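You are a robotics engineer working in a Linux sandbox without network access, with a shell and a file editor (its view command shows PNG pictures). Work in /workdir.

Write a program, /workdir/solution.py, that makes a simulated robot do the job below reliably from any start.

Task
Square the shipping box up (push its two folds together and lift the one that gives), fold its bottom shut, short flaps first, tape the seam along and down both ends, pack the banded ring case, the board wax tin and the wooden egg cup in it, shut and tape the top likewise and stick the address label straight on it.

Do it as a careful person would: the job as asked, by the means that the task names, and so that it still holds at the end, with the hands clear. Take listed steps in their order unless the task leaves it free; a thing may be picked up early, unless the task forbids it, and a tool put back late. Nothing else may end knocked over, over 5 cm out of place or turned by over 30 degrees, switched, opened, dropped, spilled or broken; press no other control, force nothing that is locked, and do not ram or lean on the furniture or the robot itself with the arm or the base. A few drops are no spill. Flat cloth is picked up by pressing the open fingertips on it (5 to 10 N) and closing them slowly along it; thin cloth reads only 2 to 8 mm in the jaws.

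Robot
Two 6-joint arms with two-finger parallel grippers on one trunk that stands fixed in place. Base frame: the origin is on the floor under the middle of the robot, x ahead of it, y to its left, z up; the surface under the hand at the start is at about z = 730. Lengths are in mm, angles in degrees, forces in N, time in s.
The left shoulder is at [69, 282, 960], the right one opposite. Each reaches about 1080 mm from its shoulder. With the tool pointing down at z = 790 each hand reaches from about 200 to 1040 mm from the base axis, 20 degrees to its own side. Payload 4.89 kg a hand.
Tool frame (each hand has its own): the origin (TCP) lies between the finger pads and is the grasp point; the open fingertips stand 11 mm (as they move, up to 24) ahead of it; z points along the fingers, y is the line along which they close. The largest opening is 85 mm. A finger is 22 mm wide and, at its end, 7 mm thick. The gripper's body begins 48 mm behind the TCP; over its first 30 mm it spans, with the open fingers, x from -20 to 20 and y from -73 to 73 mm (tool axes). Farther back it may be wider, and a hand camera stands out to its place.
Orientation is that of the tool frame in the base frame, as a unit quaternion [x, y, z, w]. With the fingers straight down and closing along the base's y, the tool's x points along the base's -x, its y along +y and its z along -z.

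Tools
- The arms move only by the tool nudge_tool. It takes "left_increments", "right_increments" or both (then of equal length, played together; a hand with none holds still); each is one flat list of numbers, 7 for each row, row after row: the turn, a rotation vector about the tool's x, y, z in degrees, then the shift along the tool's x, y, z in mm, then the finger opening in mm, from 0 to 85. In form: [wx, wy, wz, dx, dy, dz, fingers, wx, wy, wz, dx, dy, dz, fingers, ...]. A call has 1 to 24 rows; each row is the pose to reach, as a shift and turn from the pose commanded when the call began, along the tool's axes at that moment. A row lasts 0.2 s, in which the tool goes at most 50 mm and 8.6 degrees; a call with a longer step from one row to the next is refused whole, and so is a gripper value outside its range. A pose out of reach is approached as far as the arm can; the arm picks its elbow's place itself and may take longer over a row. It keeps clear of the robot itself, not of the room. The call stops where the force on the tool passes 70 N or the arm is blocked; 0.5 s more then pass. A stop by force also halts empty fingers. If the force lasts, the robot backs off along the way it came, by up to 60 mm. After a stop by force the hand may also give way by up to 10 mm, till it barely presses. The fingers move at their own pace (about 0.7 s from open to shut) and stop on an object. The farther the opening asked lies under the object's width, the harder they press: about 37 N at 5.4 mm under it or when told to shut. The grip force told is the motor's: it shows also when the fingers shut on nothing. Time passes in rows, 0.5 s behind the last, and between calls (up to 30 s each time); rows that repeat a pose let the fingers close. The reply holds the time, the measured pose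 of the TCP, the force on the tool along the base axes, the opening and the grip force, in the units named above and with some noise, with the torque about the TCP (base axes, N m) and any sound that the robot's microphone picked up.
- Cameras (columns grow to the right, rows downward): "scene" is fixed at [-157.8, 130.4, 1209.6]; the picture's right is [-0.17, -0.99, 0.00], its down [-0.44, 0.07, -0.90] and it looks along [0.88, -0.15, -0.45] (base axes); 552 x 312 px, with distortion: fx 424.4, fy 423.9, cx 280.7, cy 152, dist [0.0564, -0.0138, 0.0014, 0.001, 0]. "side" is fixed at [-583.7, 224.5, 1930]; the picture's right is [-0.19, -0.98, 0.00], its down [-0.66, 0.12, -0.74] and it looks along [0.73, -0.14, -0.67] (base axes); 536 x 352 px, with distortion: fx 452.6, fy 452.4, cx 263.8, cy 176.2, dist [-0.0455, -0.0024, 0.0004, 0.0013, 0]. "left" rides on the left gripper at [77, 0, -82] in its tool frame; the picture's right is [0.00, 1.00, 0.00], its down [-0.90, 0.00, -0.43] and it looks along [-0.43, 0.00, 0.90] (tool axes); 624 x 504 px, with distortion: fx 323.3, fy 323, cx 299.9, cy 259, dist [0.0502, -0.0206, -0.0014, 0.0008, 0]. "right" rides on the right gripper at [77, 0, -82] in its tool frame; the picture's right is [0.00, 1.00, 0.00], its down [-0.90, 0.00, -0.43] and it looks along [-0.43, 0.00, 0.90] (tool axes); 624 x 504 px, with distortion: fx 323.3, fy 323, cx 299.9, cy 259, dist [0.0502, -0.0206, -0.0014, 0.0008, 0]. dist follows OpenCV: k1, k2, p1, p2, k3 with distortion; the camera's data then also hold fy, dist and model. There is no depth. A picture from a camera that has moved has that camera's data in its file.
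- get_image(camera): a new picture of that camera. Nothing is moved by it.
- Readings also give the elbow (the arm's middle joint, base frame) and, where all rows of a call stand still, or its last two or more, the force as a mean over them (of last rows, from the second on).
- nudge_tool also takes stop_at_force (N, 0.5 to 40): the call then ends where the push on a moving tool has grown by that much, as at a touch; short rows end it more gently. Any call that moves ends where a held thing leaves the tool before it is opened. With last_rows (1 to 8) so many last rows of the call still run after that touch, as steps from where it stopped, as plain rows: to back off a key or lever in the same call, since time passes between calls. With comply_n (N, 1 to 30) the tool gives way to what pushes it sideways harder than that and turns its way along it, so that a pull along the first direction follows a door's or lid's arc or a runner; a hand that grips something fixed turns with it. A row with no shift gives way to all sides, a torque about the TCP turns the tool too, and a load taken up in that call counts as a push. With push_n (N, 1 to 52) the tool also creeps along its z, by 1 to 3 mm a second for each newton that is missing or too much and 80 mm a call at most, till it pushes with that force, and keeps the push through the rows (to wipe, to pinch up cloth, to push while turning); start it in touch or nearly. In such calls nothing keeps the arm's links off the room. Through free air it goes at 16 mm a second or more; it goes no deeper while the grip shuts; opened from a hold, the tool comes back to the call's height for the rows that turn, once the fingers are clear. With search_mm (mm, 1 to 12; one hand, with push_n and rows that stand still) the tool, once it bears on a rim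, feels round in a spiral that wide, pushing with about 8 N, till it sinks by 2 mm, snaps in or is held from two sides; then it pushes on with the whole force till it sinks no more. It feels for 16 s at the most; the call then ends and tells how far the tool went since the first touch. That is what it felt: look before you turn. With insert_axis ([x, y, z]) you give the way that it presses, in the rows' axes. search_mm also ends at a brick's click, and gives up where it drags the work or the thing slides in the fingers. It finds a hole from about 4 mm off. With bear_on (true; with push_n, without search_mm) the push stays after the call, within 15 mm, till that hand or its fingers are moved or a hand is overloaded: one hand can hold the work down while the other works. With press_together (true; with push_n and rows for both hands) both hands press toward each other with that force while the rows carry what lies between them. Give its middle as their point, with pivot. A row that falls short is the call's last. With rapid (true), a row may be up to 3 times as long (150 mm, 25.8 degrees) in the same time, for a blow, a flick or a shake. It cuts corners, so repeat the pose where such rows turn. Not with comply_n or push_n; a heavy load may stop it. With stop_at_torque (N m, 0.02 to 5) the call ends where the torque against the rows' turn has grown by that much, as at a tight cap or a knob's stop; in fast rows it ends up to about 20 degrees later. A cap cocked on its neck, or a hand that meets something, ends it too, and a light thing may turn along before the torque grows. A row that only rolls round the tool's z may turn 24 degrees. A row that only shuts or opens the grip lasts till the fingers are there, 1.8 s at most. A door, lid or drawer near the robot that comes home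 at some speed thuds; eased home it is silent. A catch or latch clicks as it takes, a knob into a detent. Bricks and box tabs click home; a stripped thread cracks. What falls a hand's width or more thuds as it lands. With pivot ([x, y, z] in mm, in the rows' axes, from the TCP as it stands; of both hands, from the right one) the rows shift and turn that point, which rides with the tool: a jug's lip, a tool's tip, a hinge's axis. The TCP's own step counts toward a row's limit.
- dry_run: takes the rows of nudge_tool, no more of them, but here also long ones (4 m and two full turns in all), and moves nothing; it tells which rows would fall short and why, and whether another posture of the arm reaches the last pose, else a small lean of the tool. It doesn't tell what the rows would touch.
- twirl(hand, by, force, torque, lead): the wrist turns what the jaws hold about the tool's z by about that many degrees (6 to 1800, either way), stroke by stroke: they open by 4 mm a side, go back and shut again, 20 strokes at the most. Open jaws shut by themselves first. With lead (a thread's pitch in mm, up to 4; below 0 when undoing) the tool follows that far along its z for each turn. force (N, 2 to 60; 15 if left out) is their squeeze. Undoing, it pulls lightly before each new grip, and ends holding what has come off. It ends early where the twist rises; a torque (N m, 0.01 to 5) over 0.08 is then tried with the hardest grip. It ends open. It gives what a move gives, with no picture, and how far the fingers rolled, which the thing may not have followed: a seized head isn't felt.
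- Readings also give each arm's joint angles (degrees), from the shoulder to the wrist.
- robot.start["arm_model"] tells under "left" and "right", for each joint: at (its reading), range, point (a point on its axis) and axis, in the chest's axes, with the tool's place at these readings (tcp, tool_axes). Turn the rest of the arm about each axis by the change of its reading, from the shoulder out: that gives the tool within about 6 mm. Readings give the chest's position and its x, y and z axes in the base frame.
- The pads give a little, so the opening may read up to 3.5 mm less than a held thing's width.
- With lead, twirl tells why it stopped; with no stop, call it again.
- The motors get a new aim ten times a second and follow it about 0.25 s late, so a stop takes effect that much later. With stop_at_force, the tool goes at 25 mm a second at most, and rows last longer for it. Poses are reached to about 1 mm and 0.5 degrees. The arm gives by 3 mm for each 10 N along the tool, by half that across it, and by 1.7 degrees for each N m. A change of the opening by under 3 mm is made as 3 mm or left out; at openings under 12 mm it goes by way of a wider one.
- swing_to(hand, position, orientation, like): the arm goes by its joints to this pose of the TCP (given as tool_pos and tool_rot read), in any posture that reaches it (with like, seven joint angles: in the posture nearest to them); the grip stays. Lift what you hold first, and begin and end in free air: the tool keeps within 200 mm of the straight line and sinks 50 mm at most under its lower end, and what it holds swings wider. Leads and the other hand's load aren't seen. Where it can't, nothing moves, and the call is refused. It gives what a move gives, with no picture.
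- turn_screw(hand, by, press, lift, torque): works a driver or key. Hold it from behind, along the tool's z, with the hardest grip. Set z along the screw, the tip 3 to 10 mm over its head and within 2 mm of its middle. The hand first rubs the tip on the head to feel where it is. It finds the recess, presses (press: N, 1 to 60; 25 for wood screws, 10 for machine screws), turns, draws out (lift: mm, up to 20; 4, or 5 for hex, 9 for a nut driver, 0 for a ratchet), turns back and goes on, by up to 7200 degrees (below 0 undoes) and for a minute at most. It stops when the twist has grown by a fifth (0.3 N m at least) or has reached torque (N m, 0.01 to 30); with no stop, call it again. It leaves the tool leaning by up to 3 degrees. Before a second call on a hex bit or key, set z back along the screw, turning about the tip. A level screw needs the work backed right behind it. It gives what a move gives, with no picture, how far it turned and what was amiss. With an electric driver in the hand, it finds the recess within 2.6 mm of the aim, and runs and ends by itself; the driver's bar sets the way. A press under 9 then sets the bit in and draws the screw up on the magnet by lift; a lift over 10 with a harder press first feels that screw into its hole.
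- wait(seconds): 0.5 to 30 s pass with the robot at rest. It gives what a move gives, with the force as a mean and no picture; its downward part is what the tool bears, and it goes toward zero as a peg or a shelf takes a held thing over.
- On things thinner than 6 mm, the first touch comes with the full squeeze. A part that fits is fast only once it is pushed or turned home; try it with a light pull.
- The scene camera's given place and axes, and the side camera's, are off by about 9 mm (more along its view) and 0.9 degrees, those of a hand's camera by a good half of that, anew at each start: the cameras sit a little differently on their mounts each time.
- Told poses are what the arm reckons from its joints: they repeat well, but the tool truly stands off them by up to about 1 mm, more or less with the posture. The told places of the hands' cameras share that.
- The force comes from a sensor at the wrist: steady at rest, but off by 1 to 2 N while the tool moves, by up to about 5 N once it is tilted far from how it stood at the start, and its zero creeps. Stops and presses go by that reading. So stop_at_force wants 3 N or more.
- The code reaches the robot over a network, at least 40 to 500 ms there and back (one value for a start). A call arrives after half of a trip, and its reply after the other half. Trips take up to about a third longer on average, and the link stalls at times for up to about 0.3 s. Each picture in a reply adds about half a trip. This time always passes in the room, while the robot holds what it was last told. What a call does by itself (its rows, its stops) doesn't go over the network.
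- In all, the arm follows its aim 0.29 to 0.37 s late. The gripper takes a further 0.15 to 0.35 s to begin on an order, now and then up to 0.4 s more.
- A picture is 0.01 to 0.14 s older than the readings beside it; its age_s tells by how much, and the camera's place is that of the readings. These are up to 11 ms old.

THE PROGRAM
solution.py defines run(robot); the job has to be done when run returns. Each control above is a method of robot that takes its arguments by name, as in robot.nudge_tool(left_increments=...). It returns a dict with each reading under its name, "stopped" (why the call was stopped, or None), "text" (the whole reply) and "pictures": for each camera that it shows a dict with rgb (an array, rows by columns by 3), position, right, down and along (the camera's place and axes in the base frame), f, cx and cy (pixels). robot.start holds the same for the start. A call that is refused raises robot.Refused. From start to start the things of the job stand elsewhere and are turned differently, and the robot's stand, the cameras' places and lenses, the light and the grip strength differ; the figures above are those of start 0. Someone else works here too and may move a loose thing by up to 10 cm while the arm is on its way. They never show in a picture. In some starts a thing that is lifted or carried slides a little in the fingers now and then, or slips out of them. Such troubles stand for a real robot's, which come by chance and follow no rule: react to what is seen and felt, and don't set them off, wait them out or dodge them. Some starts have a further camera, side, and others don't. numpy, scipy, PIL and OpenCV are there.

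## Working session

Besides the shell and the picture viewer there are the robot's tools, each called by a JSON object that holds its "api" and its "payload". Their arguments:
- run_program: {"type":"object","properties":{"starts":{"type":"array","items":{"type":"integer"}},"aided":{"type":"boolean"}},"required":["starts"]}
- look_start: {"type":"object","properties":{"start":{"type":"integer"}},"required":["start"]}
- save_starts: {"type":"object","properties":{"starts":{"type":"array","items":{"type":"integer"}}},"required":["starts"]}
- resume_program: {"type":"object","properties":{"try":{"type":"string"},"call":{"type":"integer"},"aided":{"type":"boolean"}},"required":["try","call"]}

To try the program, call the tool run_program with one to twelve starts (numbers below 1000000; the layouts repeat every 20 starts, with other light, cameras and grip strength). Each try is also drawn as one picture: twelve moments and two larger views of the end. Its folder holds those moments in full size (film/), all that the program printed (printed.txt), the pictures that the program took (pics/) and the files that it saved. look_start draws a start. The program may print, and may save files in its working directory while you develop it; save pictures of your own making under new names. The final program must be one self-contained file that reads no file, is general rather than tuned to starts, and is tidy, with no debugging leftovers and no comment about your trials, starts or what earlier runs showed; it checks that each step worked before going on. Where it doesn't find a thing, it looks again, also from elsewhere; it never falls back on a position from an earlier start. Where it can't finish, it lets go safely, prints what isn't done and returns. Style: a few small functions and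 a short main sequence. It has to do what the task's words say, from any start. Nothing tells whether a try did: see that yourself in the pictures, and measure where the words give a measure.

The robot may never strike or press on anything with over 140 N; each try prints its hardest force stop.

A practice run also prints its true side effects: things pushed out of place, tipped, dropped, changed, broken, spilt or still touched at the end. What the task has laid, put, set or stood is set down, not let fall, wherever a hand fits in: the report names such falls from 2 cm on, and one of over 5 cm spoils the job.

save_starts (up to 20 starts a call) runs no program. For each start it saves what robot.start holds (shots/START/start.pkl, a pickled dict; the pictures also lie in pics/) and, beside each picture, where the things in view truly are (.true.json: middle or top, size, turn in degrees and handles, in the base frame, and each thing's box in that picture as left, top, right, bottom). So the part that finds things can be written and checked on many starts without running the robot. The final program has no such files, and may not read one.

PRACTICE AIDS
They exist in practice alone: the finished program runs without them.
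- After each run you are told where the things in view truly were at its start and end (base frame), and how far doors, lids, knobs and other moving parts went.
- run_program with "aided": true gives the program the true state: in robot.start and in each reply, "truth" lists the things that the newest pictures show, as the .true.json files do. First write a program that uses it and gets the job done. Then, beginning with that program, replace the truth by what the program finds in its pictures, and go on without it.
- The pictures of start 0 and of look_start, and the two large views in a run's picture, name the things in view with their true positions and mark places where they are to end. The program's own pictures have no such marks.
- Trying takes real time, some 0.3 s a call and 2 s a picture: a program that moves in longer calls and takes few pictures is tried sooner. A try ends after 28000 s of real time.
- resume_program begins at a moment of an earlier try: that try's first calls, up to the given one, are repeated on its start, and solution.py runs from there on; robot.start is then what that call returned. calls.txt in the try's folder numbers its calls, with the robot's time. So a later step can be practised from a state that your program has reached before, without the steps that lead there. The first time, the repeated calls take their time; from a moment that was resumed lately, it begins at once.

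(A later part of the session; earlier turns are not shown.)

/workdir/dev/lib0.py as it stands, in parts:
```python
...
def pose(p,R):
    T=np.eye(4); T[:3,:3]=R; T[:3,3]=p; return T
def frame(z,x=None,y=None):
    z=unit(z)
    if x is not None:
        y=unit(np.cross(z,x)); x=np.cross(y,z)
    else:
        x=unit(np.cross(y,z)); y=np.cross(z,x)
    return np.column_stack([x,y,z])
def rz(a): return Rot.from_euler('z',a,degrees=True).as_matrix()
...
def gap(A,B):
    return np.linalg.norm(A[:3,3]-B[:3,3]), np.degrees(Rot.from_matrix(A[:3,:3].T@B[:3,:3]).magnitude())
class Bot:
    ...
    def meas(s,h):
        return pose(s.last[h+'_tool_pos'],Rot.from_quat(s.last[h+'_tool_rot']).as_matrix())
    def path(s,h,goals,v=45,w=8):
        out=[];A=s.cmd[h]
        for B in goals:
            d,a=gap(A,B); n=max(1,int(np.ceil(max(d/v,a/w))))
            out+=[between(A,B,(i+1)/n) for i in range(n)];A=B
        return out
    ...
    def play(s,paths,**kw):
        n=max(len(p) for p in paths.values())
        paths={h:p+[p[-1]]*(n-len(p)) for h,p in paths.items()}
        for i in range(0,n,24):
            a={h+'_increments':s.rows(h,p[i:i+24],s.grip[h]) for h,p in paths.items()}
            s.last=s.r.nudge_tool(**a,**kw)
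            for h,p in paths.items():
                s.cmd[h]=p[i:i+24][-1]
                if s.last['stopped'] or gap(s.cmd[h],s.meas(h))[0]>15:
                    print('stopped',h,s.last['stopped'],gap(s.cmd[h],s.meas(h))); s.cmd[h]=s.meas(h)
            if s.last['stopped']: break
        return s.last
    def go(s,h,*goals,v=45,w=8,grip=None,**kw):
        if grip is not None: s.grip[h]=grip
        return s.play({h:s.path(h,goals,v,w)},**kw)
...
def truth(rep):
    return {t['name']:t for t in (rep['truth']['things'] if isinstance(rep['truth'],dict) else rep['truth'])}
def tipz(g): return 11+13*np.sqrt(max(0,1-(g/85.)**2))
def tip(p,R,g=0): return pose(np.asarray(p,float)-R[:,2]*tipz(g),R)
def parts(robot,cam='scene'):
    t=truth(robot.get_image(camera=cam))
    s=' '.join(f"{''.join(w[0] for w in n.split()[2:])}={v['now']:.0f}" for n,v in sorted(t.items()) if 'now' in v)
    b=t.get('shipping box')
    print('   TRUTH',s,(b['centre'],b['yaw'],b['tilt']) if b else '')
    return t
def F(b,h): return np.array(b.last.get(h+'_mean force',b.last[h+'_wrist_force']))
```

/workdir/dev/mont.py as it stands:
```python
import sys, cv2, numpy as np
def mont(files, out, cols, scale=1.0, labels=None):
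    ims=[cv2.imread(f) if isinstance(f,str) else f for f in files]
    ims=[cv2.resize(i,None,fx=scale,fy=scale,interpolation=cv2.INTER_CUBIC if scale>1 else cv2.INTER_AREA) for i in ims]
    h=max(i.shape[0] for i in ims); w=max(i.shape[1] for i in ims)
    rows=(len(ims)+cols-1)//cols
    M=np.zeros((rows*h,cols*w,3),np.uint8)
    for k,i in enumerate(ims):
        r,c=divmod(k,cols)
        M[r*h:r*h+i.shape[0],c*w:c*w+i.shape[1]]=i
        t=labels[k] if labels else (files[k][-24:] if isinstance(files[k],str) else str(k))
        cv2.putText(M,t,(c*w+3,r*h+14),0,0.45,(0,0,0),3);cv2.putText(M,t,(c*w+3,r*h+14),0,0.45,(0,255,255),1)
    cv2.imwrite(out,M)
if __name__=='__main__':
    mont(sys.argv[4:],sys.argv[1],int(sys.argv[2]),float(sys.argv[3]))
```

{"api": "run_program", "payload": {"starts": [7], "aided": true}}

```text
start 7: the program ran to its end; ended at 35 s after 37 calls; force stops 0; side effects: none; picture: runs/004_start7/film.png
truly, at the start (base frame, mm): shipping box middle [640.0, 17.0, 732.0], turned -60.0 degrees; banded ring case middle [872.0, -371.0, 748.0], turned -71.0 degrees; shipping box inside top [606.0, -3.0, 798.0], turned -60.0 degrees; board wax tin middle [480.0, 115.0, 744.0], turned 84.0 degrees; wooden egg cup middle [539.0, 216.0, 750.0], turned 129.0 degrees; address label middle [680.0, 264.0, 805.0], turned -22.0 degrees; label feeder middle [681.0, 267.0, 767.0], turned -22.0 degrees; shipping box back bottom flap middle [637.0, -135.0, 740.0], turned to 0.0 degrees (shut 90.0, open 0.0); shipping box right bottom flap middle [656.0, -159.0, 734.0], turned to -0.0 degrees (shut 90.0, open 0.0); shipping box left wall middle [625.0, 43.0, 738.0], turned to 2.0 degrees (shut 90.0, open 0.0); shipping box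 left bottom flap middle [560.0, 5.0, 738.0], turned to 0.0 degrees (shut 90.0, open 0.0); shipping box left top flap middle [690.0, 81.0, 738.0], turned to 0.0 degrees (shut 90.0, open 0.0); shipping box back wall middle [705.0, -95.0, 740.0], turned to 178.0 degrees (shut 90.0, open 0.0); shipping box right wall middle [721.0, -122.0, 734.0], turned to 2.0 degrees (shut 90.0, open 0.0); shipping box front bottom flap middle [572.0, -23.0, 732.0], turned to 0.0 degrees (shut 90.0, open 0.0); shipping box front top flap middle [708.0, 57.0, 732.0], turned to 0.0 degrees (shut 90.0, open 0.0)
truly, at the end (base frame, mm): shipping box middle [635.0, 26.0, 732.0], turned -60.0 degrees; banded ring case middle [872.0, -371.0, 748.0], turned -71.0 degrees; shipping box inside top [601.0, 6.0, 798.0], turned -60.0 degrees; board wax tin middle [480.0, 115.0, 744.0], turned 84.0 degrees; wooden egg cup middle [539.0, 216.0, 750.0], turned 129.0 degrees; address label middle [680.0, 264.0, 805.0], turned -22.0 degrees; shipping box left wall middle [620.0, 52.0, 738.0], turned to 2.0 degrees (shut 90.0, open 0.0); shipping box left bottom flap middle [556.0, 15.0, 738.0], turned to 0.0 degrees (shut 90.0, open 0.0); shipping box left top flap middle [685.0, 90.0, 738.0], turned to 0.0 degrees (shut 90.0, open 0.0); shipping box front bottom flap middle [567.0, -13.0, 732.0], turned to 0.0 degrees (shut 90.0, open 0.0); shipping box front top flap middle [704.0, 65.0, 732.0], turned to 0.0 degrees (shut 90.0, open 0.0); label feeder middle [681.0, 267.0, 767.0], turned -22.0 degrees; shipping box back wall middle [700.0, -87.0, 740.0], turned to 178.0 degrees (shut 90.0, open 0.0); shipping box right wall middle [716.0, -113.0, 734.0], turned to 2.0 degrees (shut 90.0, open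 0.0); shipping box right bottom flap middle [651.0, -150.0, 734.0], turned to -0.0 degrees (shut 90.0, open 0.0); shipping box back bottom flap middle [632.0, -126.0, 740.0], turned to 0.0 degrees (shut 90.0, open 0.0)
truly, parts that move: shipping box back bottom flap turns from 90 (shut) to 0 (open) degrees: 0 at the start, 0 to 0 on the way, 0 at the end; shipping box right bottom flap turns from 90 (shut) to 0 (open) degrees: -0 at the start, -0 to -0 on the way, -0 at the end; shipping box left wall turns from 90 (shut) to 0 (open) degrees: 2 at the start, 2 to 2 on the way, 2 at the end; shipping box left bottom flap turns from 90 (shut) to 0 (open) degrees: 0 at the start, 0 to 0 on the way, 0 at the end; shipping box left top flap turns from 90 (shut) to 0 (open) degrees: 0 at the start, 0 to 0 on the way, 0 at the end; shipping box back wall turns from 90 (shut) to 0 (open) degrees: 178 at the start, 178 to 178 on the way, 178 at the end; shipping box right wall turns from 90 (shut) to 0 (open) degrees: 2 at the start, 2 to 2 on the way, 2 at the end; shipping box front bottom flap turns from 90 (shut) to 0 (open) degrees: 0 at the start, 0 to 0 on the way, 0 at the end
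 [0.6, -1.7, -0.1]
right_ft_torque: [0.21, 0.0, -0.05]
right_gripper_width: 40.0
right_finger_force: 0.0
right_joint angles: [0.9, 51.4, 0.0, 73.7, 112.4, 68.5, -121.6]
right_elbow: [392.0, -407.8, 1225.0]
right joints allow a turn about the tool's z of: [290.0, -50.0]
chest position: [-0.0, 0.1, 960.0]
chest axes: [[1.0, 0.0, 0.0], [0.0, 1.0, 0.0], [0.0, 0.0, 1.0]]
   TRUTH bbf=0 bw=178 fbf=0 ftf=0 lbf=0 ltf=0 lw=2 rbf=-0 rtf=-0 rw=2 ([636.0, 25.0, 732.0], -60.0, 0)
[225.3   0.    7.2]
3 [-1.1 -0.7  0.3] [ 1.8 -0.3 -1. ]
   TRUTH bbf=0 bw=178 fbf=0 ftf=0 lbf=0 ltf=0 lw=2 rbf=-0 rtf=-0 rw=2 ([635.0, 26.0, 732.0], -60.0, 0)
6 [-1.  -0.8  0.2] [ 1.3 -0.2 -0.7]
   TRUTH bbf=0 bw=178 fbf=0 ftf=0 lbf=0 ltf=0 lw=2 rbf=-0 rtf=-0 rw=2 ([635.0, 26.0, 732.0], -60.0, 0)
10 [-1.  -0.8  0.1] [ 1.  -0.5 -0.5]
   TRUTH bbf=0 bw=178 fbf=0 ftf=0 lbf=0 ltf=0 lw=2 rbf=-0 rtf=-0 rw=2 ([635.0, 26.0, 732.0], -60.0, 0)
15 [-1.  -0.8  0.1] [ 1.4 -0.8 -0.7]
   TRUTH bbf=0 bw=178 fbf=0 ftf=0 lbf=0 ltf=0 lw=2 rbf=-0 rtf=-0 rw=2 ([635.0, 26.0, 732.0], -60.0, 0)
20 [-1.2 -0.8 -0.1] [ 1.2 -0.6 -0.7]
   TRUTH bbf=0 btf=0 bw=178 fbf=0 lbf=0 ltf=0 lw=2 rbf=-0 rtf=-0 rw=2 ([635.0, 26.0, 732.0], -60.0, 0)
30 [-1.3 -0.9  0.1] [ 1.2 -0.3 -0.8]
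   TRUTH bbf=0 btf=0 bw=178 fbf=0 lbf=0 ltf=0 lw=2 rbf=-0 rtf=-0 rw=2 ([635.0, 26.0, 732.0], -60.0, 0)
45 [-1.2 -0.6  0.1] [ 1.4 -0.4 -0.9]
   TRUTH bbf=0 bw=178 fbf=0 ftf=0 lbf=0 ltf=0 lw=2 rbf=-0 rtf=-0 rw=2 ([635.0, 26.0, 732.0], -60.0, 0)
60 [-1.2 -0.7 -0.1] [ 0.8 -0.7 -0.6]
   TRUTH bbf=0 bw=178 fbf=0 ftf=0 lbf=0 ltf=0 lw=2 rbf=-0 rtf=-0 rw=2 ([635.0, 26.0, 732.0], -60.0, 0)
75 [-1.4 -0.8  0. ] [ 1.6 -0.7 -0.6]
   TRUTH bbf=0 btf=0 bw=178 fbf=0 ftf=0 lbf=0 ltf=0 lw=2 rbf=-0 rw=2 ([635.0, 26.0, 732.0], -60.0, 0)
90 [-1.2 -0.8  0.1] [ 1.6 -0.6 -0.8]
   TRUTH bbf=0 btf=0 bw=178 fbf=0 ftf=0 lbf=0 ltf=0 lw=2 rbf=-0 rw=2 ([635.0, 26.0, 732.0], -60.0, 0)
100 [-1.4 -0.7  0. ] [ 1.3 -0.  -0.9]
   TRUTH bbf=0 btf=0 bw=178 fbf=0 ftf=0 lbf=0 ltf=0 lw=2 rbf=-0 rw=2 ([635.0, 26.0, 732.0], -60.0, 0)
110 [-1.  -0.8  0.1] [ 1.2 -0.5 -0.4]
   TRUTH bbf=0 btf=0 bw=178 fbf=0 ftf=0 lbf=0 ltf=0 lw=2 rbf=-0 rw=2 ([635.0, 26.0, 732.0], -60.0, 0)
120 [-1.2 -0.6  0.1] [ 1.4 -0.6 -0.7]
   TRUTH bbf=0 btf=0 bw=178 fbf=0 ftf=0 lbf=0 ltf=0 lw=2 rbf=-0 rw=2 ([635.0, 26.0, 732.0], -60.0, 0)
   TRUTH bbf=0 bw=178 fbf=0 ftf=0 lbf=0 ltf=0 lw=2 rbf=-0 rw=2 ([635.0, 26.0, 732.0], -60.0, 0)
   TRUTH bbf=0 bw=178 fbf=0 ftf=0 lbf=0 ltf=0 lw=2 rbf=-0 rw=2 ([635.0, 26.0, 732.0], -60.0, 0)
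```

```bash
cd /workdir && ls runs/004_start7/pics/ | head -30; python3 dev/mont.py tmp/a.png 2 1.4 $(ls runs/004_start7/pics/*.png | grep -v 000_ | head -4)
```

```text
000_left.json
000_left.png
000_right.json
000_right.png
000_scene.json
000_scene.png
000_side.json
000_side.png
002_scene.json
002_scene.png
003_left.json
003_left.png
004_right.json
004_right.png
007_scene.json
007_scene.png
009_scene.json
009_scene.png
011_scene.json
011_scene.png
013_scene.json
013_scene.png
015_scene.json
015_scene.png
017_scene.json
017_scene.png
019_scene.json
019_scene.png
021_scene.json
021_scene.png
```

View /workdir/tmp/a.png

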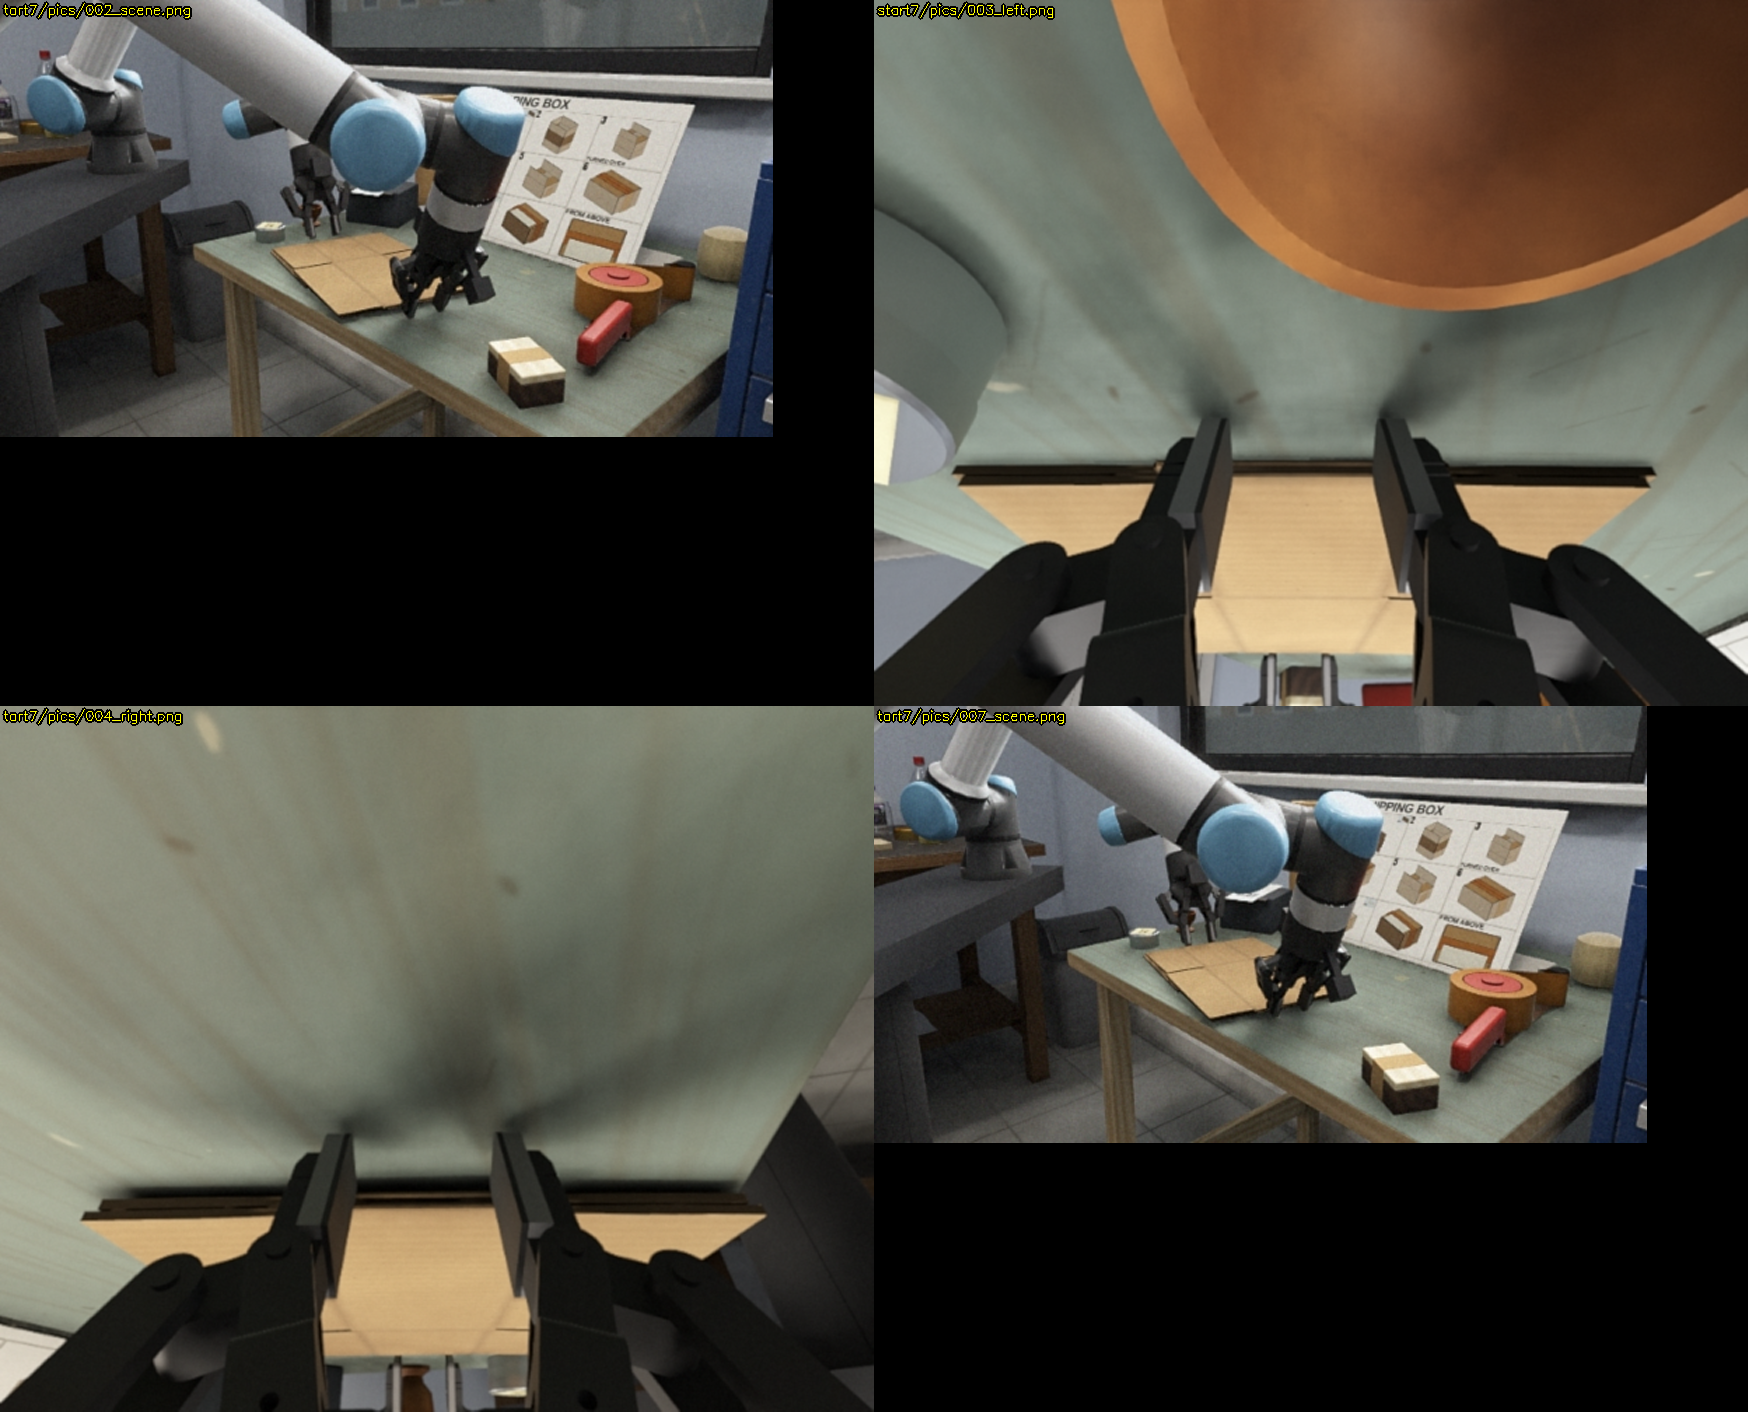

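```bash
cd /workdir && sed -i 's/^def tipz.*/def tipz(g): return np.sqrt(57.5**2-(g\/2-5.5)**2)-33/' dev/lib0.py && cat > dev/e3.py <<'E'
def run(robot):
    b=Bot(robot)
    t=truth(robot.start)['shipping box']
    Rb=rz(t['yaw']); o=np.array(t['centre'][:2]+[730.])
    P=lambda x,y,z: o+Rb@[x,y,z]
    V=lambda x,y,z: Rb@np.array([x,y,z],float)
    s,c=np.sin(np.radians(22)),np.cos(np.radians(22))
    RL=frame(V(s,0,-c),x=V(-1,0,0)); RR=frame(V(0,0,-1),x=V(1,0,0))
    b.grip={'left':40,'right':40}
    b.play({'left':b.path('left',[tip(P(-112,0,150),RL,40),tip(P(-112,0,5.5),RL,40)],30),'right':b.path('right',[tip(P(250,0,150),RR,40),tip(P(250,0,1.5),RR,40)],30)})
    b.go('right',tip(P(215,0,1.5),RR,40),v=2,stop_at_force=6); print(b.last['stopped'],F(b,'left')@Rb,F(b,'right')@Rb); t=parts(robot)['shipping box']
    o=np.array(t['centre'][:2]+[730.])
    p0=(b.meas('right')[:3,3]+RR[:,2]*tipz(40)-o)@Rb; print(p0)
    for a in [5,10,15,20,30,45,60,75,90,100,110,120]:
        A=np.radians(a); rr=p0[0]-11-95-0.5
        b.go('right',tip(P(95+rr*np.cos(A)+11-min(a,30)*0.1,0,rr*np.sin(A)-2-min(a,40)*0.3),RR,40),v=8)
        b.last=robot.wait(seconds=0.5)
        print(a,F(b,'left')@Rb,F(b,'right')@Rb); parts(robot)
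    b.go('right',tip(P(130,0,120),RR,40),tip(P(200,0,100),RR,40),v=15); parts(robot)
    robot.wait(seconds=5); parts(robot)
E
cat dev/lib0.py dev/e3.py > solution.py
```

```text
(no output)
```

{"api": "run_program", "payload": {"starts": [7], "aided": true}}

```text
start 7: the program ran to its end; ended at 48 s after 43 calls; force stops 0; side effects: order wax on the floor; parcel left is still touched; picture: runs/005_start7/film.png
truly, at the start (base frame, mm): shipping box middle [640.0, 17.0, 732.0], turned -60.0 degrees; banded ring case middle [872.0, -371.0, 748.0], turned -71.0 degrees; shipping box inside top [606.0, -3.0, 798.0], turned -60.0 degrees; board wax tin middle [480.0, 115.0, 744.0], turned 84.0 degrees; wooden egg cup middle [539.0, 216.0, 750.0], turned 129.0 degrees; address label middle [680.0, 264.0, 805.0], turned -22.0 degrees; label feeder middle [681.0, 267.0, 767.0], turned -22.0 degrees; shipping box back bottom flap middle [637.0, -135.0, 740.0], turned to 0.0 degrees (shut 90.0, open 0.0); shipping box right bottom flap middle [656.0, -159.0, 734.0], turned to -0.0 degrees (shut 90.0, open 0.0); shipping box left wall middle [625.0, 43.0, 738.0], turned to 2.0 degrees (shut 90.0, open 0.0); shipping box left bottom flap middle [560.0, 5.0, 738.0], turned to 0.0 degrees (shut 90.0, open 0.0); shipping box left top flap middle [690.0, 81.0, 738.0], turned to 0.0 degrees (shut 90.0, open 0.0); shipping box back wall middle [705.0, -95.0, 740.0], turned to 178.0 degrees (shut 90.0, open 0.0); shipping box right wall middle [721.0, -122.0, 734.0], turned to 2.0 degrees (shut 90.0, open 0.0); shipping box front bottom flap middle [572.0, -23.0, 732.0], turned to 0.0 degrees (shut 90.0, open 0.0); shipping box front top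 flap middle [708.0, 57.0, 732.0], turned to 0.0 degrees (shut 90.0, open 0.0)
truly, at the end (base frame, mm): shipping box middle [572.0, 121.0, 732.0], turned -59.0 degrees; banded ring case middle [872.0, -371.0, 748.0], turned -71.0 degrees; shipping box inside top [538.0, 100.0, 798.0], turned -59.0 degrees; board wax tin middle [256.0, 361.0, 14.0], turned 6.0 degrees; wooden egg cup middle [529.0, 230.0, 750.0], turned 130.0 degrees; address label middle [678.0, 279.0, 805.0], turned -31.0 degrees; shipping box left wall middle [556.0, 146.0, 738.0], turned to 2.0 degrees (shut 90.0, open 0.0); shipping box front top flap middle [639.0, 162.0, 732.0], turned to 0.6 degrees (shut 90.0, open 0.0); shipping box left top flap middle [620.0, 185.0, 739.0], turned to -1.3 degrees (shut 90.0, open 0.0); shipping box left bottom flap middle [492.0, 107.0, 739.0], turned to -1.2 degrees (shut 90.0, open 0.0); shipping box front bottom flap middle [504.0, 80.0, 732.0], turned to 1.1 degrees (shut 90.0, open 0.0); shipping box back wall middle [639.0, 10.0, 740.0], turned to 178.0 degrees (shut 90.0, open 0.0); shipping box back top flap middle [707.0, 51.0, 740.0], turned to 0.2 degrees (shut 90.0, open 0.0); shipping box back bottom flap middle [572.0, -31.0, 740.0], turned to 0.2 degrees (shut 90.0, open 0.0); shipping box right wall middle [655.0, -16.0, 734.0], turned to 2.0 degrees (shut 90.0, open 0.0); shipping box right top flap middle [719.0, 23.0, 734.0], turned to -0.0 degrees (shut 90.0, open 0.0)
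truly, parts that move: shipping box back bottom flap turns from 90 (shut) to 0 (open) degrees: 0 at the start, 0 to 0.2 on the way, 0.2 at the end; shipping box right bottom flap turns from 90 (shut) to 0 (open) degrees: -0 at the start, -0 to -0 on the way, 0 at the end; shipping box left wall turns from 90 (shut) to 0 (open) degrees: 2 at the start, 2 to 2.1 on the way, 2 at the end; shipping box left bottom flap turns from 90 (shut) to 0 (open) degrees: 0 at the start, -1.3 to 0.2 on the way, -1.2 at the end; shipping box left top flap turns from 90 (shut) to 0 (open) degrees: 0 at the start, -1.3 to 0 on the way, -1.3 at the end; shipping box back wall turns from 90 (shut) to 0 (open) degrees: 178 at the start, 178 to 178 on the way, 178 at the end; shipping box right wall turns from 90 (shut) to 0 (open) degrees: 2 at the start, 2 to 2 on the way, 2 at the end; shipping box front bottom flap turns from 90 (shut) to 0 (open) degrees: 0 at the start, 0 to 1.2 on the way, 1.1 at the end
stopped in row 18 (right hand): the force on the tool changed by as much as was asked; the commanded pose now lies on the row's line, as far along as the tool got [-1.2 -0.2  0.9] [ 0.6 -0.1 -0.6]
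   TRUTH bbf=0 bw=178 fbf=0 ftf=0 lbf=0 ltf=0 lw=2 rbf=-0 rtf=-0 rw=2 ([631.0, 34.0, 732.0], -60.0, 0)
[236.2  -0.6   2.5]
5 [-1.8 -0.5  1.1] [ 1.1 -0.2 -0.8]
   TRUTH bbf=0 bw=178 fbf=0 ftf=0 lbf=0 ltf=0 lw=2 rbf=-0 rtf=-0 rw=2 ([631.0, 34.0, 732.0], -60.0, 0)
10 [-3.5 -0.6  1.9] [ 3.7  0.2 -0.6]
   TRUTH bbf=0 bw=178 fbf=0 ftf=0 lbf=0 ltf=0 lw=2 rbf=-0 rtf=-0 rw=2 ([630.0, 35.0, 735.0], -60.0, 2)
15 [-4.5 -0.7  2.8] [ 5.1  0.3 -0.7]
   TRUTH bbf=0 bw=178 fbf=0 ftf=0 lbf=0 ltf=0 lw=2 rbf=-0 rtf=-0 rw=2 ([630.0, 36.0, 738.0], -60.0, 4)
20 [-6.2 -0.6  3.9] [ 7.5 -0.1 -0.3]
   TRUTH bbf=0 bw=178 fbf=0 ftf=0 lbf=0 ltf=0 lw=2 rbf=-0 rtf=-0 rw=2 ([629.0, 38.0, 741.0], -60.0, 5)
30 [-11.4  -0.8   7.4] [14.7  0.2  1.1]
   TRUTH bbf=0 bw=178 fbf=0 ftf=0 lbf=0 ltf=0 lw=2 rbf=-0 rtf=-0 rw=2 ([626.0, 43.0, 746.0], -60.0, 9)
45 [-17.   -0.6  13.8] [23.9 -0.5  4.2]
   TRUTH bbf=0 bw=178 fbf=0 ftf=0 lbf=0 ltf=0 lw=2 rbf=-0 rtf=-0 rw=2 ([620.0, 54.0, 754.0], -60.0, 13)
stopped right None (np.float64(18.197758901797506), np.float64(1.9745479747107226))
60 [-28.9   0.2  21.8] [40.4 -1.   9.7]
   TRUTH bbf=0 bw=178 fbf=0 ftf=0 lbf=0 ltf=0 lw=2 rbf=-0 rtf=-0 rw=2 ([614.0, 67.0, 761.0], -60.0, 18)
75 [-6.6 -0.5  5.8] [18.3 -3.9  3.3]
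   TRUTH bbf=0 bw=178 fbf=0 ftf=-1 lbf=0 ltf=0 lw=2 rbf=-0 rtf=-0 rw=2 ([580.0, 114.0, 762.0], -59.0, 19)
stopped right stopped in row 3 (left hand): the held thing left the tool; the commanded pose is now the measured one (np.float64(14.419668226529595), np.float64(1.2314776959905651))
90 [-1.4 -0.4  2.7] [ 0.2  0.2 -0.1]
   TRUTH bbf=0 btf=0 bw=178 fbf=1 ftf=1 lbf=-1 ltf=-1 lw=2 rtf=-0 rw=2 ([572.0, 121.0, 732.0], -59.0, 0)
100 [-1.6 -0.6  4.4] [ 0.7  0.1 -0.2]
   TRUTH btf=0 bw=178 fbf=1 ftf=1 lbf=-1 ltf=-1 lw=2 rbf=0 rtf=-0 rw=2 ([572.0, 121.0, 732.0], -59.0, 0)
110 [-1.4 -0.5  4.4] [ 0.6 -0.1 -0. ]
   TRUTH btf=0 bw=178 fbf=1 ftf=1 lbf=-1 ltf=-1 lw=2 rbf=0 rtf=-0 rw=2 ([572.0, 121.0, 732.0], -59.0, 0)
120 [-1.4 -0.5  4.5] [ 0.7 -0.3 -0.2]
   TRUTH bbf=0 btf=0 bw=178 fbf=1 ftf=1 lbf=-1 ltf=-1 lw=2 rtf=-0 rw=2 ([572.0, 121.0, 732.0], -59.0, 0)
   TRUTH bbf=0 btf=0 bw=178 fbf=1 ftf=1 lbf=-1 ltf=-1 lw=2 rtf=-0 rw=2 ([572.0, 121.0, 732.0], -59.0, 0)
   TRUTH bbf=0 btf=0 bw=178 fbf=1 ftf=1 lbf=-1 ltf=-1 lw=2 rtf=-0 rw=2 ([572.0, 121.0, 732.0], -59.0, 0)
```

```bash
cd /workdir && cat >> dev/lib0.py <<'E'
def parts(robot,cam='scene'):
    t=truth(robot.get_image(camera=cam))
    s=' '.join(f"{''.join(w[0] for w in n.split()[2:])}={v['now']:.1f}" for n,v in sorted(t.items()) if 'now' in v and (abs(v['now'])>0.5))
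    b=t.get('shipping box')
    print('   T',s,(b['centre'],b['yaw'],b['tilt']) if b else '')
    return t
E
cat > dev/e3.py <<'E'
def run(robot):
    b=Bot(robot)
    t=truth(robot.start)['shipping box']
    Rb=rz(t['yaw']); o=np.array(t['centre'][:2]+[730.])
    P=lambda x,y,z: o+Rb@[x,y,z]
    V=lambda x,y,z: Rb@np.array([x,y,z],float)
    RL=frame(V(0,0,-1),x=V(-1,0,0)); RR=frame(V(0,0,-1),x=V(1,0,0))
    b.grip={'left':40,'right':40}
    b.play({'left':b.path('left',[tip(P(-112,0,150),RL,40),tip(P(-112,0,6),RL,40)],30),'right':b.path('right',[tip(P(250,0,150),RR,40),tip(P(250,0,6),RR,40)],30)})
    for h,R,x in (('left',RL,-112),('right',RR,250)):
        b.go(h,tip(P(x,0,-8),R,40),v=1,stop_at_force=4); z=b.meas(h)[2,3]; print(h,'touch',z-730,F(b,h))
        b.go(h,pose([*P(x,0,0)[:2],z+2],R))
    b.go('right',pose(b.cmd['right'][:3,3]+V(-35,0,0),RR),v=2,stop_at_force=5); t=parts(robot)['shipping box']
    for k in range(14):
        b.go('right',pose(b.cmd['right'][:3,3]+V(-1.5,0,0),RR)); b.last=robot.wait(seconds=0.5)
        print(F(b,'left')@Rb,F(b,'right')@Rb,(b.meas('left')[:3,3]-o)@Rb,(b.meas('right')[:3,3]-o)@Rb,end=''); parts(robot)
        if abs(F(b,'right')@Rb[:,0])>45: break
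    robot.get_image(camera='left'); robot.get_image(camera='right')
E
cat dev/lib0.py dev/e3.py > solution.py
```

```text
(no output)
```

{"api": "run_program", "payload": {"starts": [7], "aided": true}}

```text
start 7: the program ran to its end; ended at 44 s after 51 calls; force stops 0; side effects: parcel is still touched; parcel right is still touched; parcel back is still touched; parcel left is still touched; picture: runs/006_start7/film.png
truly, at the start (base frame, mm): shipping box middle [640.0, 17.0, 732.0], turned -60.0 degrees; banded ring case middle [872.0, -371.0, 748.0], turned -71.0 degrees; shipping box inside top [606.0, -3.0, 798.0], turned -60.0 degrees; board wax tin middle [480.0, 115.0, 744.0], turned 84.0 degrees; wooden egg cup middle [539.0, 216.0, 750.0], turned 129.0 degrees; address label middle [680.0, 264.0, 805.0], turned -22.0 degrees; label feeder middle [681.0, 267.0, 767.0], turned -22.0 degrees; shipping box back bottom flap middle [637.0, -135.0, 740.0], turned to 0.0 degrees (shut 90.0, open 0.0); shipping box right bottom flap middle [656.0, -159.0, 734.0], turned to -0.0 degrees (shut 90.0, open 0.0); shipping box left wall middle [625.0, 43.0, 738.0], turned to 2.0 degrees (shut 90.0, open 0.0); shipping box left bottom flap middle [560.0, 5.0, 738.0], turned to 0.0 degrees (shut 90.0, open 0.0); shipping box left top flap middle [690.0, 81.0, 738.0], turned to 0.0 degrees (shut 90.0, open 0.0); shipping box back wall middle [705.0, -95.0, 740.0], turned to 178.0 degrees (shut 90.0, open 0.0); shipping box right wall middle [721.0, -122.0, 734.0], turned to 2.0 degrees (shut 90.0, open 0.0); shipping box front bottom flap middle [572.0, -23.0, 732.0], turned to 0.0 degrees (shut 90.0, open 0.0); shipping box front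 top flap middle [708.0, 57.0, 732.0], turned to 0.0 degrees (shut 90.0, open 0.0)
truly, at the end (base frame, mm): shipping box middle [632.0, 32.0, 732.0], turned -60.0 degrees; banded ring case middle [872.0, -371.0, 748.0], turned -71.0 degrees; shipping box inside top [598.0, 12.0, 798.0], turned -60.0 degrees; board wax tin middle [480.0, 115.0, 744.0], turned 84.0 degrees; wooden egg cup middle [539.0, 216.0, 750.0], turned 129.0 degrees; address label middle [680.0, 264.0, 805.0], turned -22.0 degrees; shipping box left wall middle [617.0, 58.0, 738.0], turned to 2.5 degrees (shut 90.0, open 0.0); shipping box right wall middle [712.0, -107.0, 735.0], turned to 2.5 degrees (shut 90.0, open 0.0); shipping box back wall middle [697.0, -81.0, 741.0], turned to 177.6 degrees (shut 90.0, open 0.0); shipping box left top flap middle [682.0, 95.0, 738.0], turned to 0.0 degrees (shut 90.0, open 0.0); shipping box right bottom flap middle [647.0, -144.0, 735.0], turned to -0.0 degrees (shut 90.0, open 0.0); shipping box left bottom flap middle [552.0, 21.0, 738.0], turned to 0.0 degrees (shut 90.0, open 0.0); shipping box right top flap middle [777.0, -69.0, 735.0], turned to -0.0 degrees (shut 90.0, open 0.0); shipping box back bottom flap middle [629.0, -120.0, 741.0], turned to 0.0 degrees (shut 90.0, open 0.0); shipping box front top flap middle [700.0, 71.0, 732.0], turned to 0.0 degrees (shut 90.0, open 0.0); shipping box back top flap middle [765.0, -41.0, 741.0], turned to 0.0 degrees (shut 90.0, open 0.0)
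truly, parts that move: shipping box back bottom flap turns from 90 (shut) to 0 (open) degrees: 0 at the start, 0 to 0 on the way, 0 at the end; shipping box right bottom flap turns from 90 (shut) to 0 (open) degrees: -0 at the start, -0 to -0 on the way, -0 at the end; shipping box left wall turns from 90 (shut) to 0 (open) degrees: 2 at the start, 2 to 2.5 on the way, 2.5 at the end; shipping box left bottom flap turns from 90 (shut) to 0 (open) degrees: 0 at the start, 0 to 0 on the way, 0 at the end; shipping box left top flap turns from 90 (shut) to 0 (open) degrees: 0 at the start, 0 to 0 on the way, 0 at the end; shipping box back wall turns from 90 (shut) to 0 (open) degrees: 178 at the start, 177.6 to 178 on the way, 177.6 at the end; shipping box right wall turns from 90 (shut) to 0 (open) degrees: 2 at the start, 2 to 2.5 on the way, 2.5 at the end; shipping box front bottom flap turns from 90 (shut) to 0 (open) degrees: 0 at the start, 0 to 0 on the way, 0 at the end
and): the force on the tool changed by as much as was asked; the commanded pose now lies on the row's line, as far along as the tool got (np.float64(8.793407642179773), np.float64(0.3610732725326113))
right touch 23.399999999999977 [ 0.3 -0.5  0.7]
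stopped right stopped in row 14 (right hand): the force on the tool changed by as much as was asked; the commanded pose now lies on the row's line, as far along as the tool got (np.float64(12.705612287746998), np.float64(0.3575965782262307))
   T bw=178.0 lw=2.0 rw=2.0 ([636.0, 24.0, 732.0], -60.0, 0)
[-2.7  0.6  0.4] [ 3.4 -0.4 -0.6] [-114.3    0.6   24.5] [227.2  -0.7  25.4]   T bw=178.0 lw=2.0 rw=2.0 ([636.0, 25.0, 732.0], -60.0, 0)
[-4.4  0.7  0.7] [ 5.2 -0.5 -0.7] [-114.6    0.6   24.4] [226.4  -0.6  25.6]   T bw=178.0 lw=2.0 rw=2.0 ([636.0, 25.0, 732.0], -60.0, 0)
[-6.5  0.8  1. ] [ 7.4 -0.9 -0.8] [-115.2    0.8   24.4] [225.9  -0.3  25.7]   T bw=178.0 lw=2.0 rw=2.0 ([636.0, 26.0, 732.0], -60.0, 0)
[-9.1  0.6  1.6] [10.2 -0.5 -0.9] [-116.1    0.7   24.7] [225.1  -0.5  26.1]   T bw=178.0 lw=2.0 rw=2.0 ([635.0, 26.0, 732.0], -60.0, 0)
[-10.3   0.6   1.8] [11.6 -0.2 -0.8] [-116.4    0.8   24.7] [224.6  -0.7  25.7]   T bw=178.0 lw=2.0 rw=2.0 ([635.0, 27.0, 732.0], -60.0, 0)
[-11.8   0.6   2.3] [13.5 -0.4 -0.5] [-116.9    1.1   24.6] [223.9  -0.3  25.5]   T bw=178.0 lw=2.0 rw=2.0 ([635.0, 27.0, 732.0], -60.0, 0)
[-14.4   0.6   2.9] [16.3 -0.6 -0.6] [-117.6    0.8   24.7] [222.9  -0.6  26.3]   T bw=178.0 lw=2.0 rw=2.0 ([634.0, 28.0, 732.0], -60.0, 0)
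[-15.9   0.6   3.3] [18.  -0.5 -0.6] [-118.1    0.9   24.7] [222.2  -0.7  26.3]   T bw=178.0 lw=2.0 rw=2.0 ([634.0, 28.0, 732.0], -60.0, 0)
[-18.3   0.6   3.8] [20.5 -0.4 -0.7] [-119.     0.7   24.7] [221.5  -1.1  26.8]   T bw=178.0 lw=2.0 rw=2.0 ([633.0, 29.0, 732.0], -60.0, 0)
[-20.4   0.7   4.3] [23.  -0.6 -0.6] [-119.7    1.    24.9] [220.6  -0.7  26.5]   T bw=178.0 lw=2.0 rw=2.0 ([633.0, 30.0, 732.0], -60.0, 0)
[-21.2   0.7   4.4] [23.6 -0.5 -0.5] [-119.9    1.    24.9] [220.2  -0.7  26.9]   T bw=178.0 lw=2.0 rw=2.0 ([633.0, 30.0, 732.0], -60.0, 0)
[-24.3   0.8   5. ] [27.  -0.8 -0.5] [-120.7    0.7   24.6] [219.3  -1.   27. ]   T bw=178.0 lw=2.0 rw=2.0 ([632.0, 31.0, 732.0], -60.0, 0)
[-25.7   0.8   5.4] [28.6 -0.7 -0.5] [-121.2    0.7   24.6] [218.8  -1.   26.7]   T bw=178.0 lw=2.0 rw=2.0 ([632.0, 31.0, 732.0], -60.0, 0)
[-27.4   0.9   5.7] [30.8 -0.8 -0.3] [-121.5    0.8   24.6] [218.3  -0.7  26.7]   T bw=177.6 lw=2.4 rw=2.4 ([632.0, 32.0, 732.0], -60.0, 0)
```

```bash
cd /workdir && python3 - <<'E'
s=open('dev/lib0.py').read()
s=s.replace("print('stopped',h,s.last['stopped'],gap(s.cmd[h],s.meas(h))); s.cmd[h]=s.meas(h)","print('stopped',h,str(s.last['stopped'])[:70],np.array(gap(s.cmd[h],s.meas(h)))); s.cmd[h]=s.meas(h)")
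s=s.replace("gap(s.cmd[h],s.meas(h))[0]>15","gap(s.cmd[h],s.meas(h))[0]>25")
open('dev/lib0.py','w').write(s)
E
cat > dev/e3.py <<'E'
def run(robot):
    b=Bot(robot)
    t=truth(robot.start)['shipping box']
    Rb=rz(t['yaw']); o=np.array(t['centre'][:2]+[730.])
    P=lambda x,y,z: o+Rb@[x,y,z]
    V=lambda x,y,z: Rb@np.array([x,y,z],float)
    RL=frame(V(0,0,-1),x=V(-1,0,0)); RR=frame(V(0,0,-1),x=V(1,0,0))
    b.grip={'left':40,'right':40}
    b.play({'left':b.path('left',[tip(P(-109,0,150),RL,40),tip(P(-109,0,2),RL,40)],30),'right':b.path('right',[tip(P(245,0,150),RR,40),tip(P(245,0,2.5),RR,40)],30)})
    def rep(a):
        b.last=robot.wait(seconds=0.5)
        print(a,F(b,'left')@Rb,F(b,'right')@Rb,(b.meas('left')[:3,3]-o)@Rb,(b.meas('right')[:3,3]-o)@Rb,end=''); return parts(robot)
    x0=232
    b.play({'left':b.path('left',[tip(P(-99,0,2),RL,40)],4),'right':b.path('right',[tip(P(x0-12,0,2.5),RR,40)],4)}); rep(0)
    for a,over in [(4,20),(7,14),(12,8),(20,4),(30,2)]:
        A=np.radians(a)
        b.play({'left':b.path('left',[tip(P(-109+over/2,0,2),RL,40)],4),'right':b.path('right',[tip(P(x0-130+130*np.cos(A)-over/2,0,130*np.sin(A)-3-a*0.2),RR,40)],4)}); rep(a)
    s,c=np.sin(np.radians(22)),np.cos(np.radians(22))
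    RL2=frame(V(s,0,-c),x=V(-1,0,0))
    b.go('left',tip(P(-108,0,6),RL2,40))
    for a in [45,60,75,90,100,110]:
        A=np.radians(a)
        b.go('right',tip(P(x0-130+130*np.cos(A),0,130*np.sin(A)-15),RR,40),v=8); rep(a)
    b.go('right',tip(P(130,0,120),RR,40),v=8); rep('off')
    b.go('right',tip(P(250,0,100),RR,40),v=8); rep('off')
    robot.wait(seconds=5); parts(robot)
    robot.wait(seconds=20); parts(robot)
E
cat dev/lib0.py dev/e3.py > solution.py
```

```text
(no output)
```

{"api": "run_program", "payload": {"starts": [7], "aided": true}}

```text
start 7: the program ran to its end; ended at 73 s after 48 calls; force stops 0; side effects: none; picture: runs/007_start7/film.png
truly, at the start (base frame, mm): shipping box middle [640.0, 17.0, 732.0], turned -60.0 degrees; banded ring case middle [872.0, -371.0, 748.0], turned -71.0 degrees; shipping box inside top [606.0, -3.0, 798.0], turned -60.0 degrees; board wax tin middle [480.0, 115.0, 744.0], turned 84.0 degrees; wooden egg cup middle [539.0, 216.0, 750.0], turned 129.0 degrees; address label middle [680.0, 264.0, 805.0], turned -22.0 degrees; label feeder middle [681.0, 267.0, 767.0], turned -22.0 degrees; shipping box back bottom flap middle [637.0, -135.0, 740.0], turned to 0.0 degrees (shut 90.0, open 0.0); shipping box right bottom flap middle [656.0, -159.0, 734.0], turned to -0.0 degrees (shut 90.0, open 0.0); shipping box left wall middle [625.0, 43.0, 738.0], turned to 2.0 degrees (shut 90.0, open 0.0); shipping box left bottom flap middle [560.0, 5.0, 738.0], turned to 0.0 degrees (shut 90.0, open 0.0); shipping box left top flap middle [690.0, 81.0, 738.0], turned to 0.0 degrees (shut 90.0, open 0.0); shipping box back wall middle [705.0, -95.0, 740.0], turned to 178.0 degrees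 (shut 90.0, open 0.0); shipping box right wall middle [721.0, -122.0, 734.0], turned to 2.0 degrees (shut 90.0, open 0.0); shipping box front bottom flap middle [572.0, -23.0, 732.0], turned to 0.0 degrees (shut 90.0, open 0.0); shipping box front top flap middle [708.0, 57.0, 732.0], turned to 0.0 degrees (shut 90.0, open 0.0)
truly, at the end (base frame, mm): shipping box middle [640.0, 18.0, 732.0], turned -60.0 degrees; banded ring case middle [872.0, -371.0, 748.0], turned -71.0 degrees; shipping box inside top [606.0, -2.0, 798.0], turned -60.0 degrees; board wax tin middle [480.0, 115.0, 744.0], turned 84.0 degrees; wooden egg cup middle [539.0, 216.0, 750.0], turned 129.0 degrees; address label middle [680.0, 264.0, 805.0], turned -22.0 degrees; shipping box left wall middle [609.0, 71.0, 789.0], turned to 57.0 degrees (shut 90.0, open 0.0); shipping box left top flap middle [674.0, 108.0, 789.0], turned to 0.0 degrees (shut 90.0, open 0.0); shipping box left bottom flap middle [544.0, 33.0, 789.0], turned to 0.0 degrees (shut 90.0, open 0.0); shipping box right wall middle [706.0, -97.0, 787.0], turned to 57.0 degrees (shut 90.0, open 0.0); shipping box front top flap middle [708.0, 57.0, 732.0], turned to 0.0 degrees (shut 90.0, open 0.0); shipping box front bottom flap middle [572.0, -22.0, 732.0], turned to 0.0 degrees (shut 90.0, open 0.0); shipping box right bottom flap middle [641.0, -134.0, 787.0], turned to -0.0 degrees (shut 90.0, open 0.0); shipping box right top flap middle [771.0, -59.0, 787.0], turned to -0.0 degrees (shut 90.0, open 0.0); shipping box back wall middle [675.0, -44.0, 845.0], turned to 123.0 degrees (shut 90.0, open 0.0); label feeder middle [681.0, 267.0, 767.0], turned -22.0 degrees
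truly, parts that move: shipping box back bottom flap turns from 90 (shut) to 0 (open) degrees: 0 at the start, 0 to 0 on the way, 0 at the end; shipping box right bottom flap turns from 90 (shut) to 0 (open) degrees: -0 at the start, -0 to -0 on the way, -0 at the end; shipping box left wall turns from 90 (shut) to 0 (open) degrees: 2 at the start, 2 to 108.2 on the way, 57 at the end; shipping box left bottom flap turns from 90 (shut) to 0 (open) degrees: 0 at the start, 0 to 0 on the way, 0 at the end; shipping box left top flap turns from 90 (shut) to 0 (open) degrees: 0 at the start, 0 to 0 on the way, 0 at the end; shipping box back wall turns from 90 (shut) to 0 (open) degrees: 178 at the start, 71.8 to 178 on the way, 123 at the end; shipping box right wall turns from 90 (shut) to 0 (open) degrees: 2 at the start, 2 to 108.2 on the way, 57 at the end; shipping box front bottom flap turns from 90 (shut) to 0 (open) degrees: 0 at the start, 0 to 0 on the way, 0 at the end
0 [-27.    0.3   6.9] [31.4 -0.5  0.3] [-107.5    0.3   25.1] [232.1  -0.3  27.5]   T bw=177.0 lw=3.0 rw=3.0 ([639.0, 19.0, 732.0], -60.0, 0)
4 [-27.1   0.4   6.9] [27.7 -0.4 -0.2] [-107.6    0.3   25.1] [232.2  -0.4  29.6]   T bw=176.0 lw=4.0 rw=4.0 ([639.0, 19.0, 732.0], -60.0, 0)
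7 [-18.7  -1.    4.5] [18.9 -0.  -0.2] [-107.9    0.4   25. ] [231.5  -0.4  36.3]   T bw=173.2 lw=6.8 rw=6.8 ([639.0, 20.0, 732.0], -60.0, 0)
12 [-12.5   0.5   2.8] [12.4 -0.1 -0.3] [-108.9    0.3   25.1] [229.8   0.1  45. ]   T bw=170.8 lw=9.2 rw=9.2 ([638.0, 20.0, 733.0], -60.0, 1)
20 [-11.5   0.2   2.9] [12.6  0.   0.4] [-110.8    0.3   24.9] [226.6  -0.3  60.9]   T bw=167.4 lw=12.6 rw=12.6 ([638.0, 21.0, 735.0], -60.0, 2)
30 [-9.1  0.3  2.1] [ 9.1 -0.5  1.1] [-111.8    0.5   24.9] [216.9   0.4  80.5]   T bw=152.7 lw=27.4 rw=27.4 ([638.0, 22.0, 732.0], -60.0, 0)
45 [-12.   -0.5  -0.9] [14.2 -1.   7.8] [-120.    -0.2   25.9] [199.5   0.4 104.6]   T bw=137.9 lw=42.1 rw=42.1 ([636.0, 23.0, 735.0], -60.0, 2)
60 [-4.6 -0.5 -1.1] [ 4.4 -0.6  1.9] [-117.7    0.1   26.1] [167.7   0.5 121.9]   T bw=116.7 lw=63.3 rw=63.3 ([638.0, 20.0, 736.0], -60.0, 2)
75 [-3.4 -0.4 -1.1] [ 2.9 -0.2  1.2] [-117.     0.1   26.6] [136.1   0.1 133.3]   T bw=100.5 lw=79.5 rw=79.5 ([639.0, 19.0, 736.0], -60.0, 3)
90 [-8.8 -0.3 -1.3] [8.9 0.1 0. ] [-118.4   -0.    26.9] [104.4  -0.1 137.5]   T bw=86.5 lw=93.5 rw=93.5 ([638.0, 20.0, 737.0], -60.0, 3)
100 [-29.3  -0.2   0.8] [30.  -0.4  0.5] [-123.3    0.7   29.4] [ 89.8   0.3 136.7]   T bw=80.2 lw=99.8 rw=99.8 ([636.0, 24.0, 739.0], -60.0, 4)
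110 [-48.9   1.6   3.1] [47.2 -2.2  7.8] [-131.    -2.7   29.2] [ 75.2   0.1 135. ]   T bw=71.8 lw=108.2 rw=108.2 ([636.0, 23.0, 740.0], -59.0, 5)
off [-1.5 -0.5 -0.7] [ 0.5 -0.1 -0.4] [-116.8    0.2   26.9] [130.   -0.1 142.9]   T bw=99.9 lw=80.1 rw=80.1 ([639.0, 19.0, 741.0], -60.0, 0)
off [-1.  -0.4 -0.1] [ 0.1  0.3 -0.1] [-116.7    0.2   27.1] [249.6   0.1 122.5]   T bw=123.0 lw=57.0 rw=57.0 ([640.0, 18.0, 732.0], -60.0, 0)
   T bw=123.0 lw=57.0 rw=57.0 ([640.0, 18.0, 732.0], -60.0, 0)
   T bw=123.0 lw=57.0 rw=57.0 ([640.0, 18.0, 732.0], -60.0, 0)
```

```bash
cd /workdir && python3 - <<'E'
import cv2,glob,sys
sys.path.insert(0,'dev'); from mont import mont
fs=sorted(glob.glob('runs/007_start7/pics/*scene.png'))
ims=[cv2.imread(fs[i])[60:280,130:400] for i in (6,8,10,12,13,15)]
mont(ims,'tmp/a.png',3,2.3)
E
```

```text
(no output)
```

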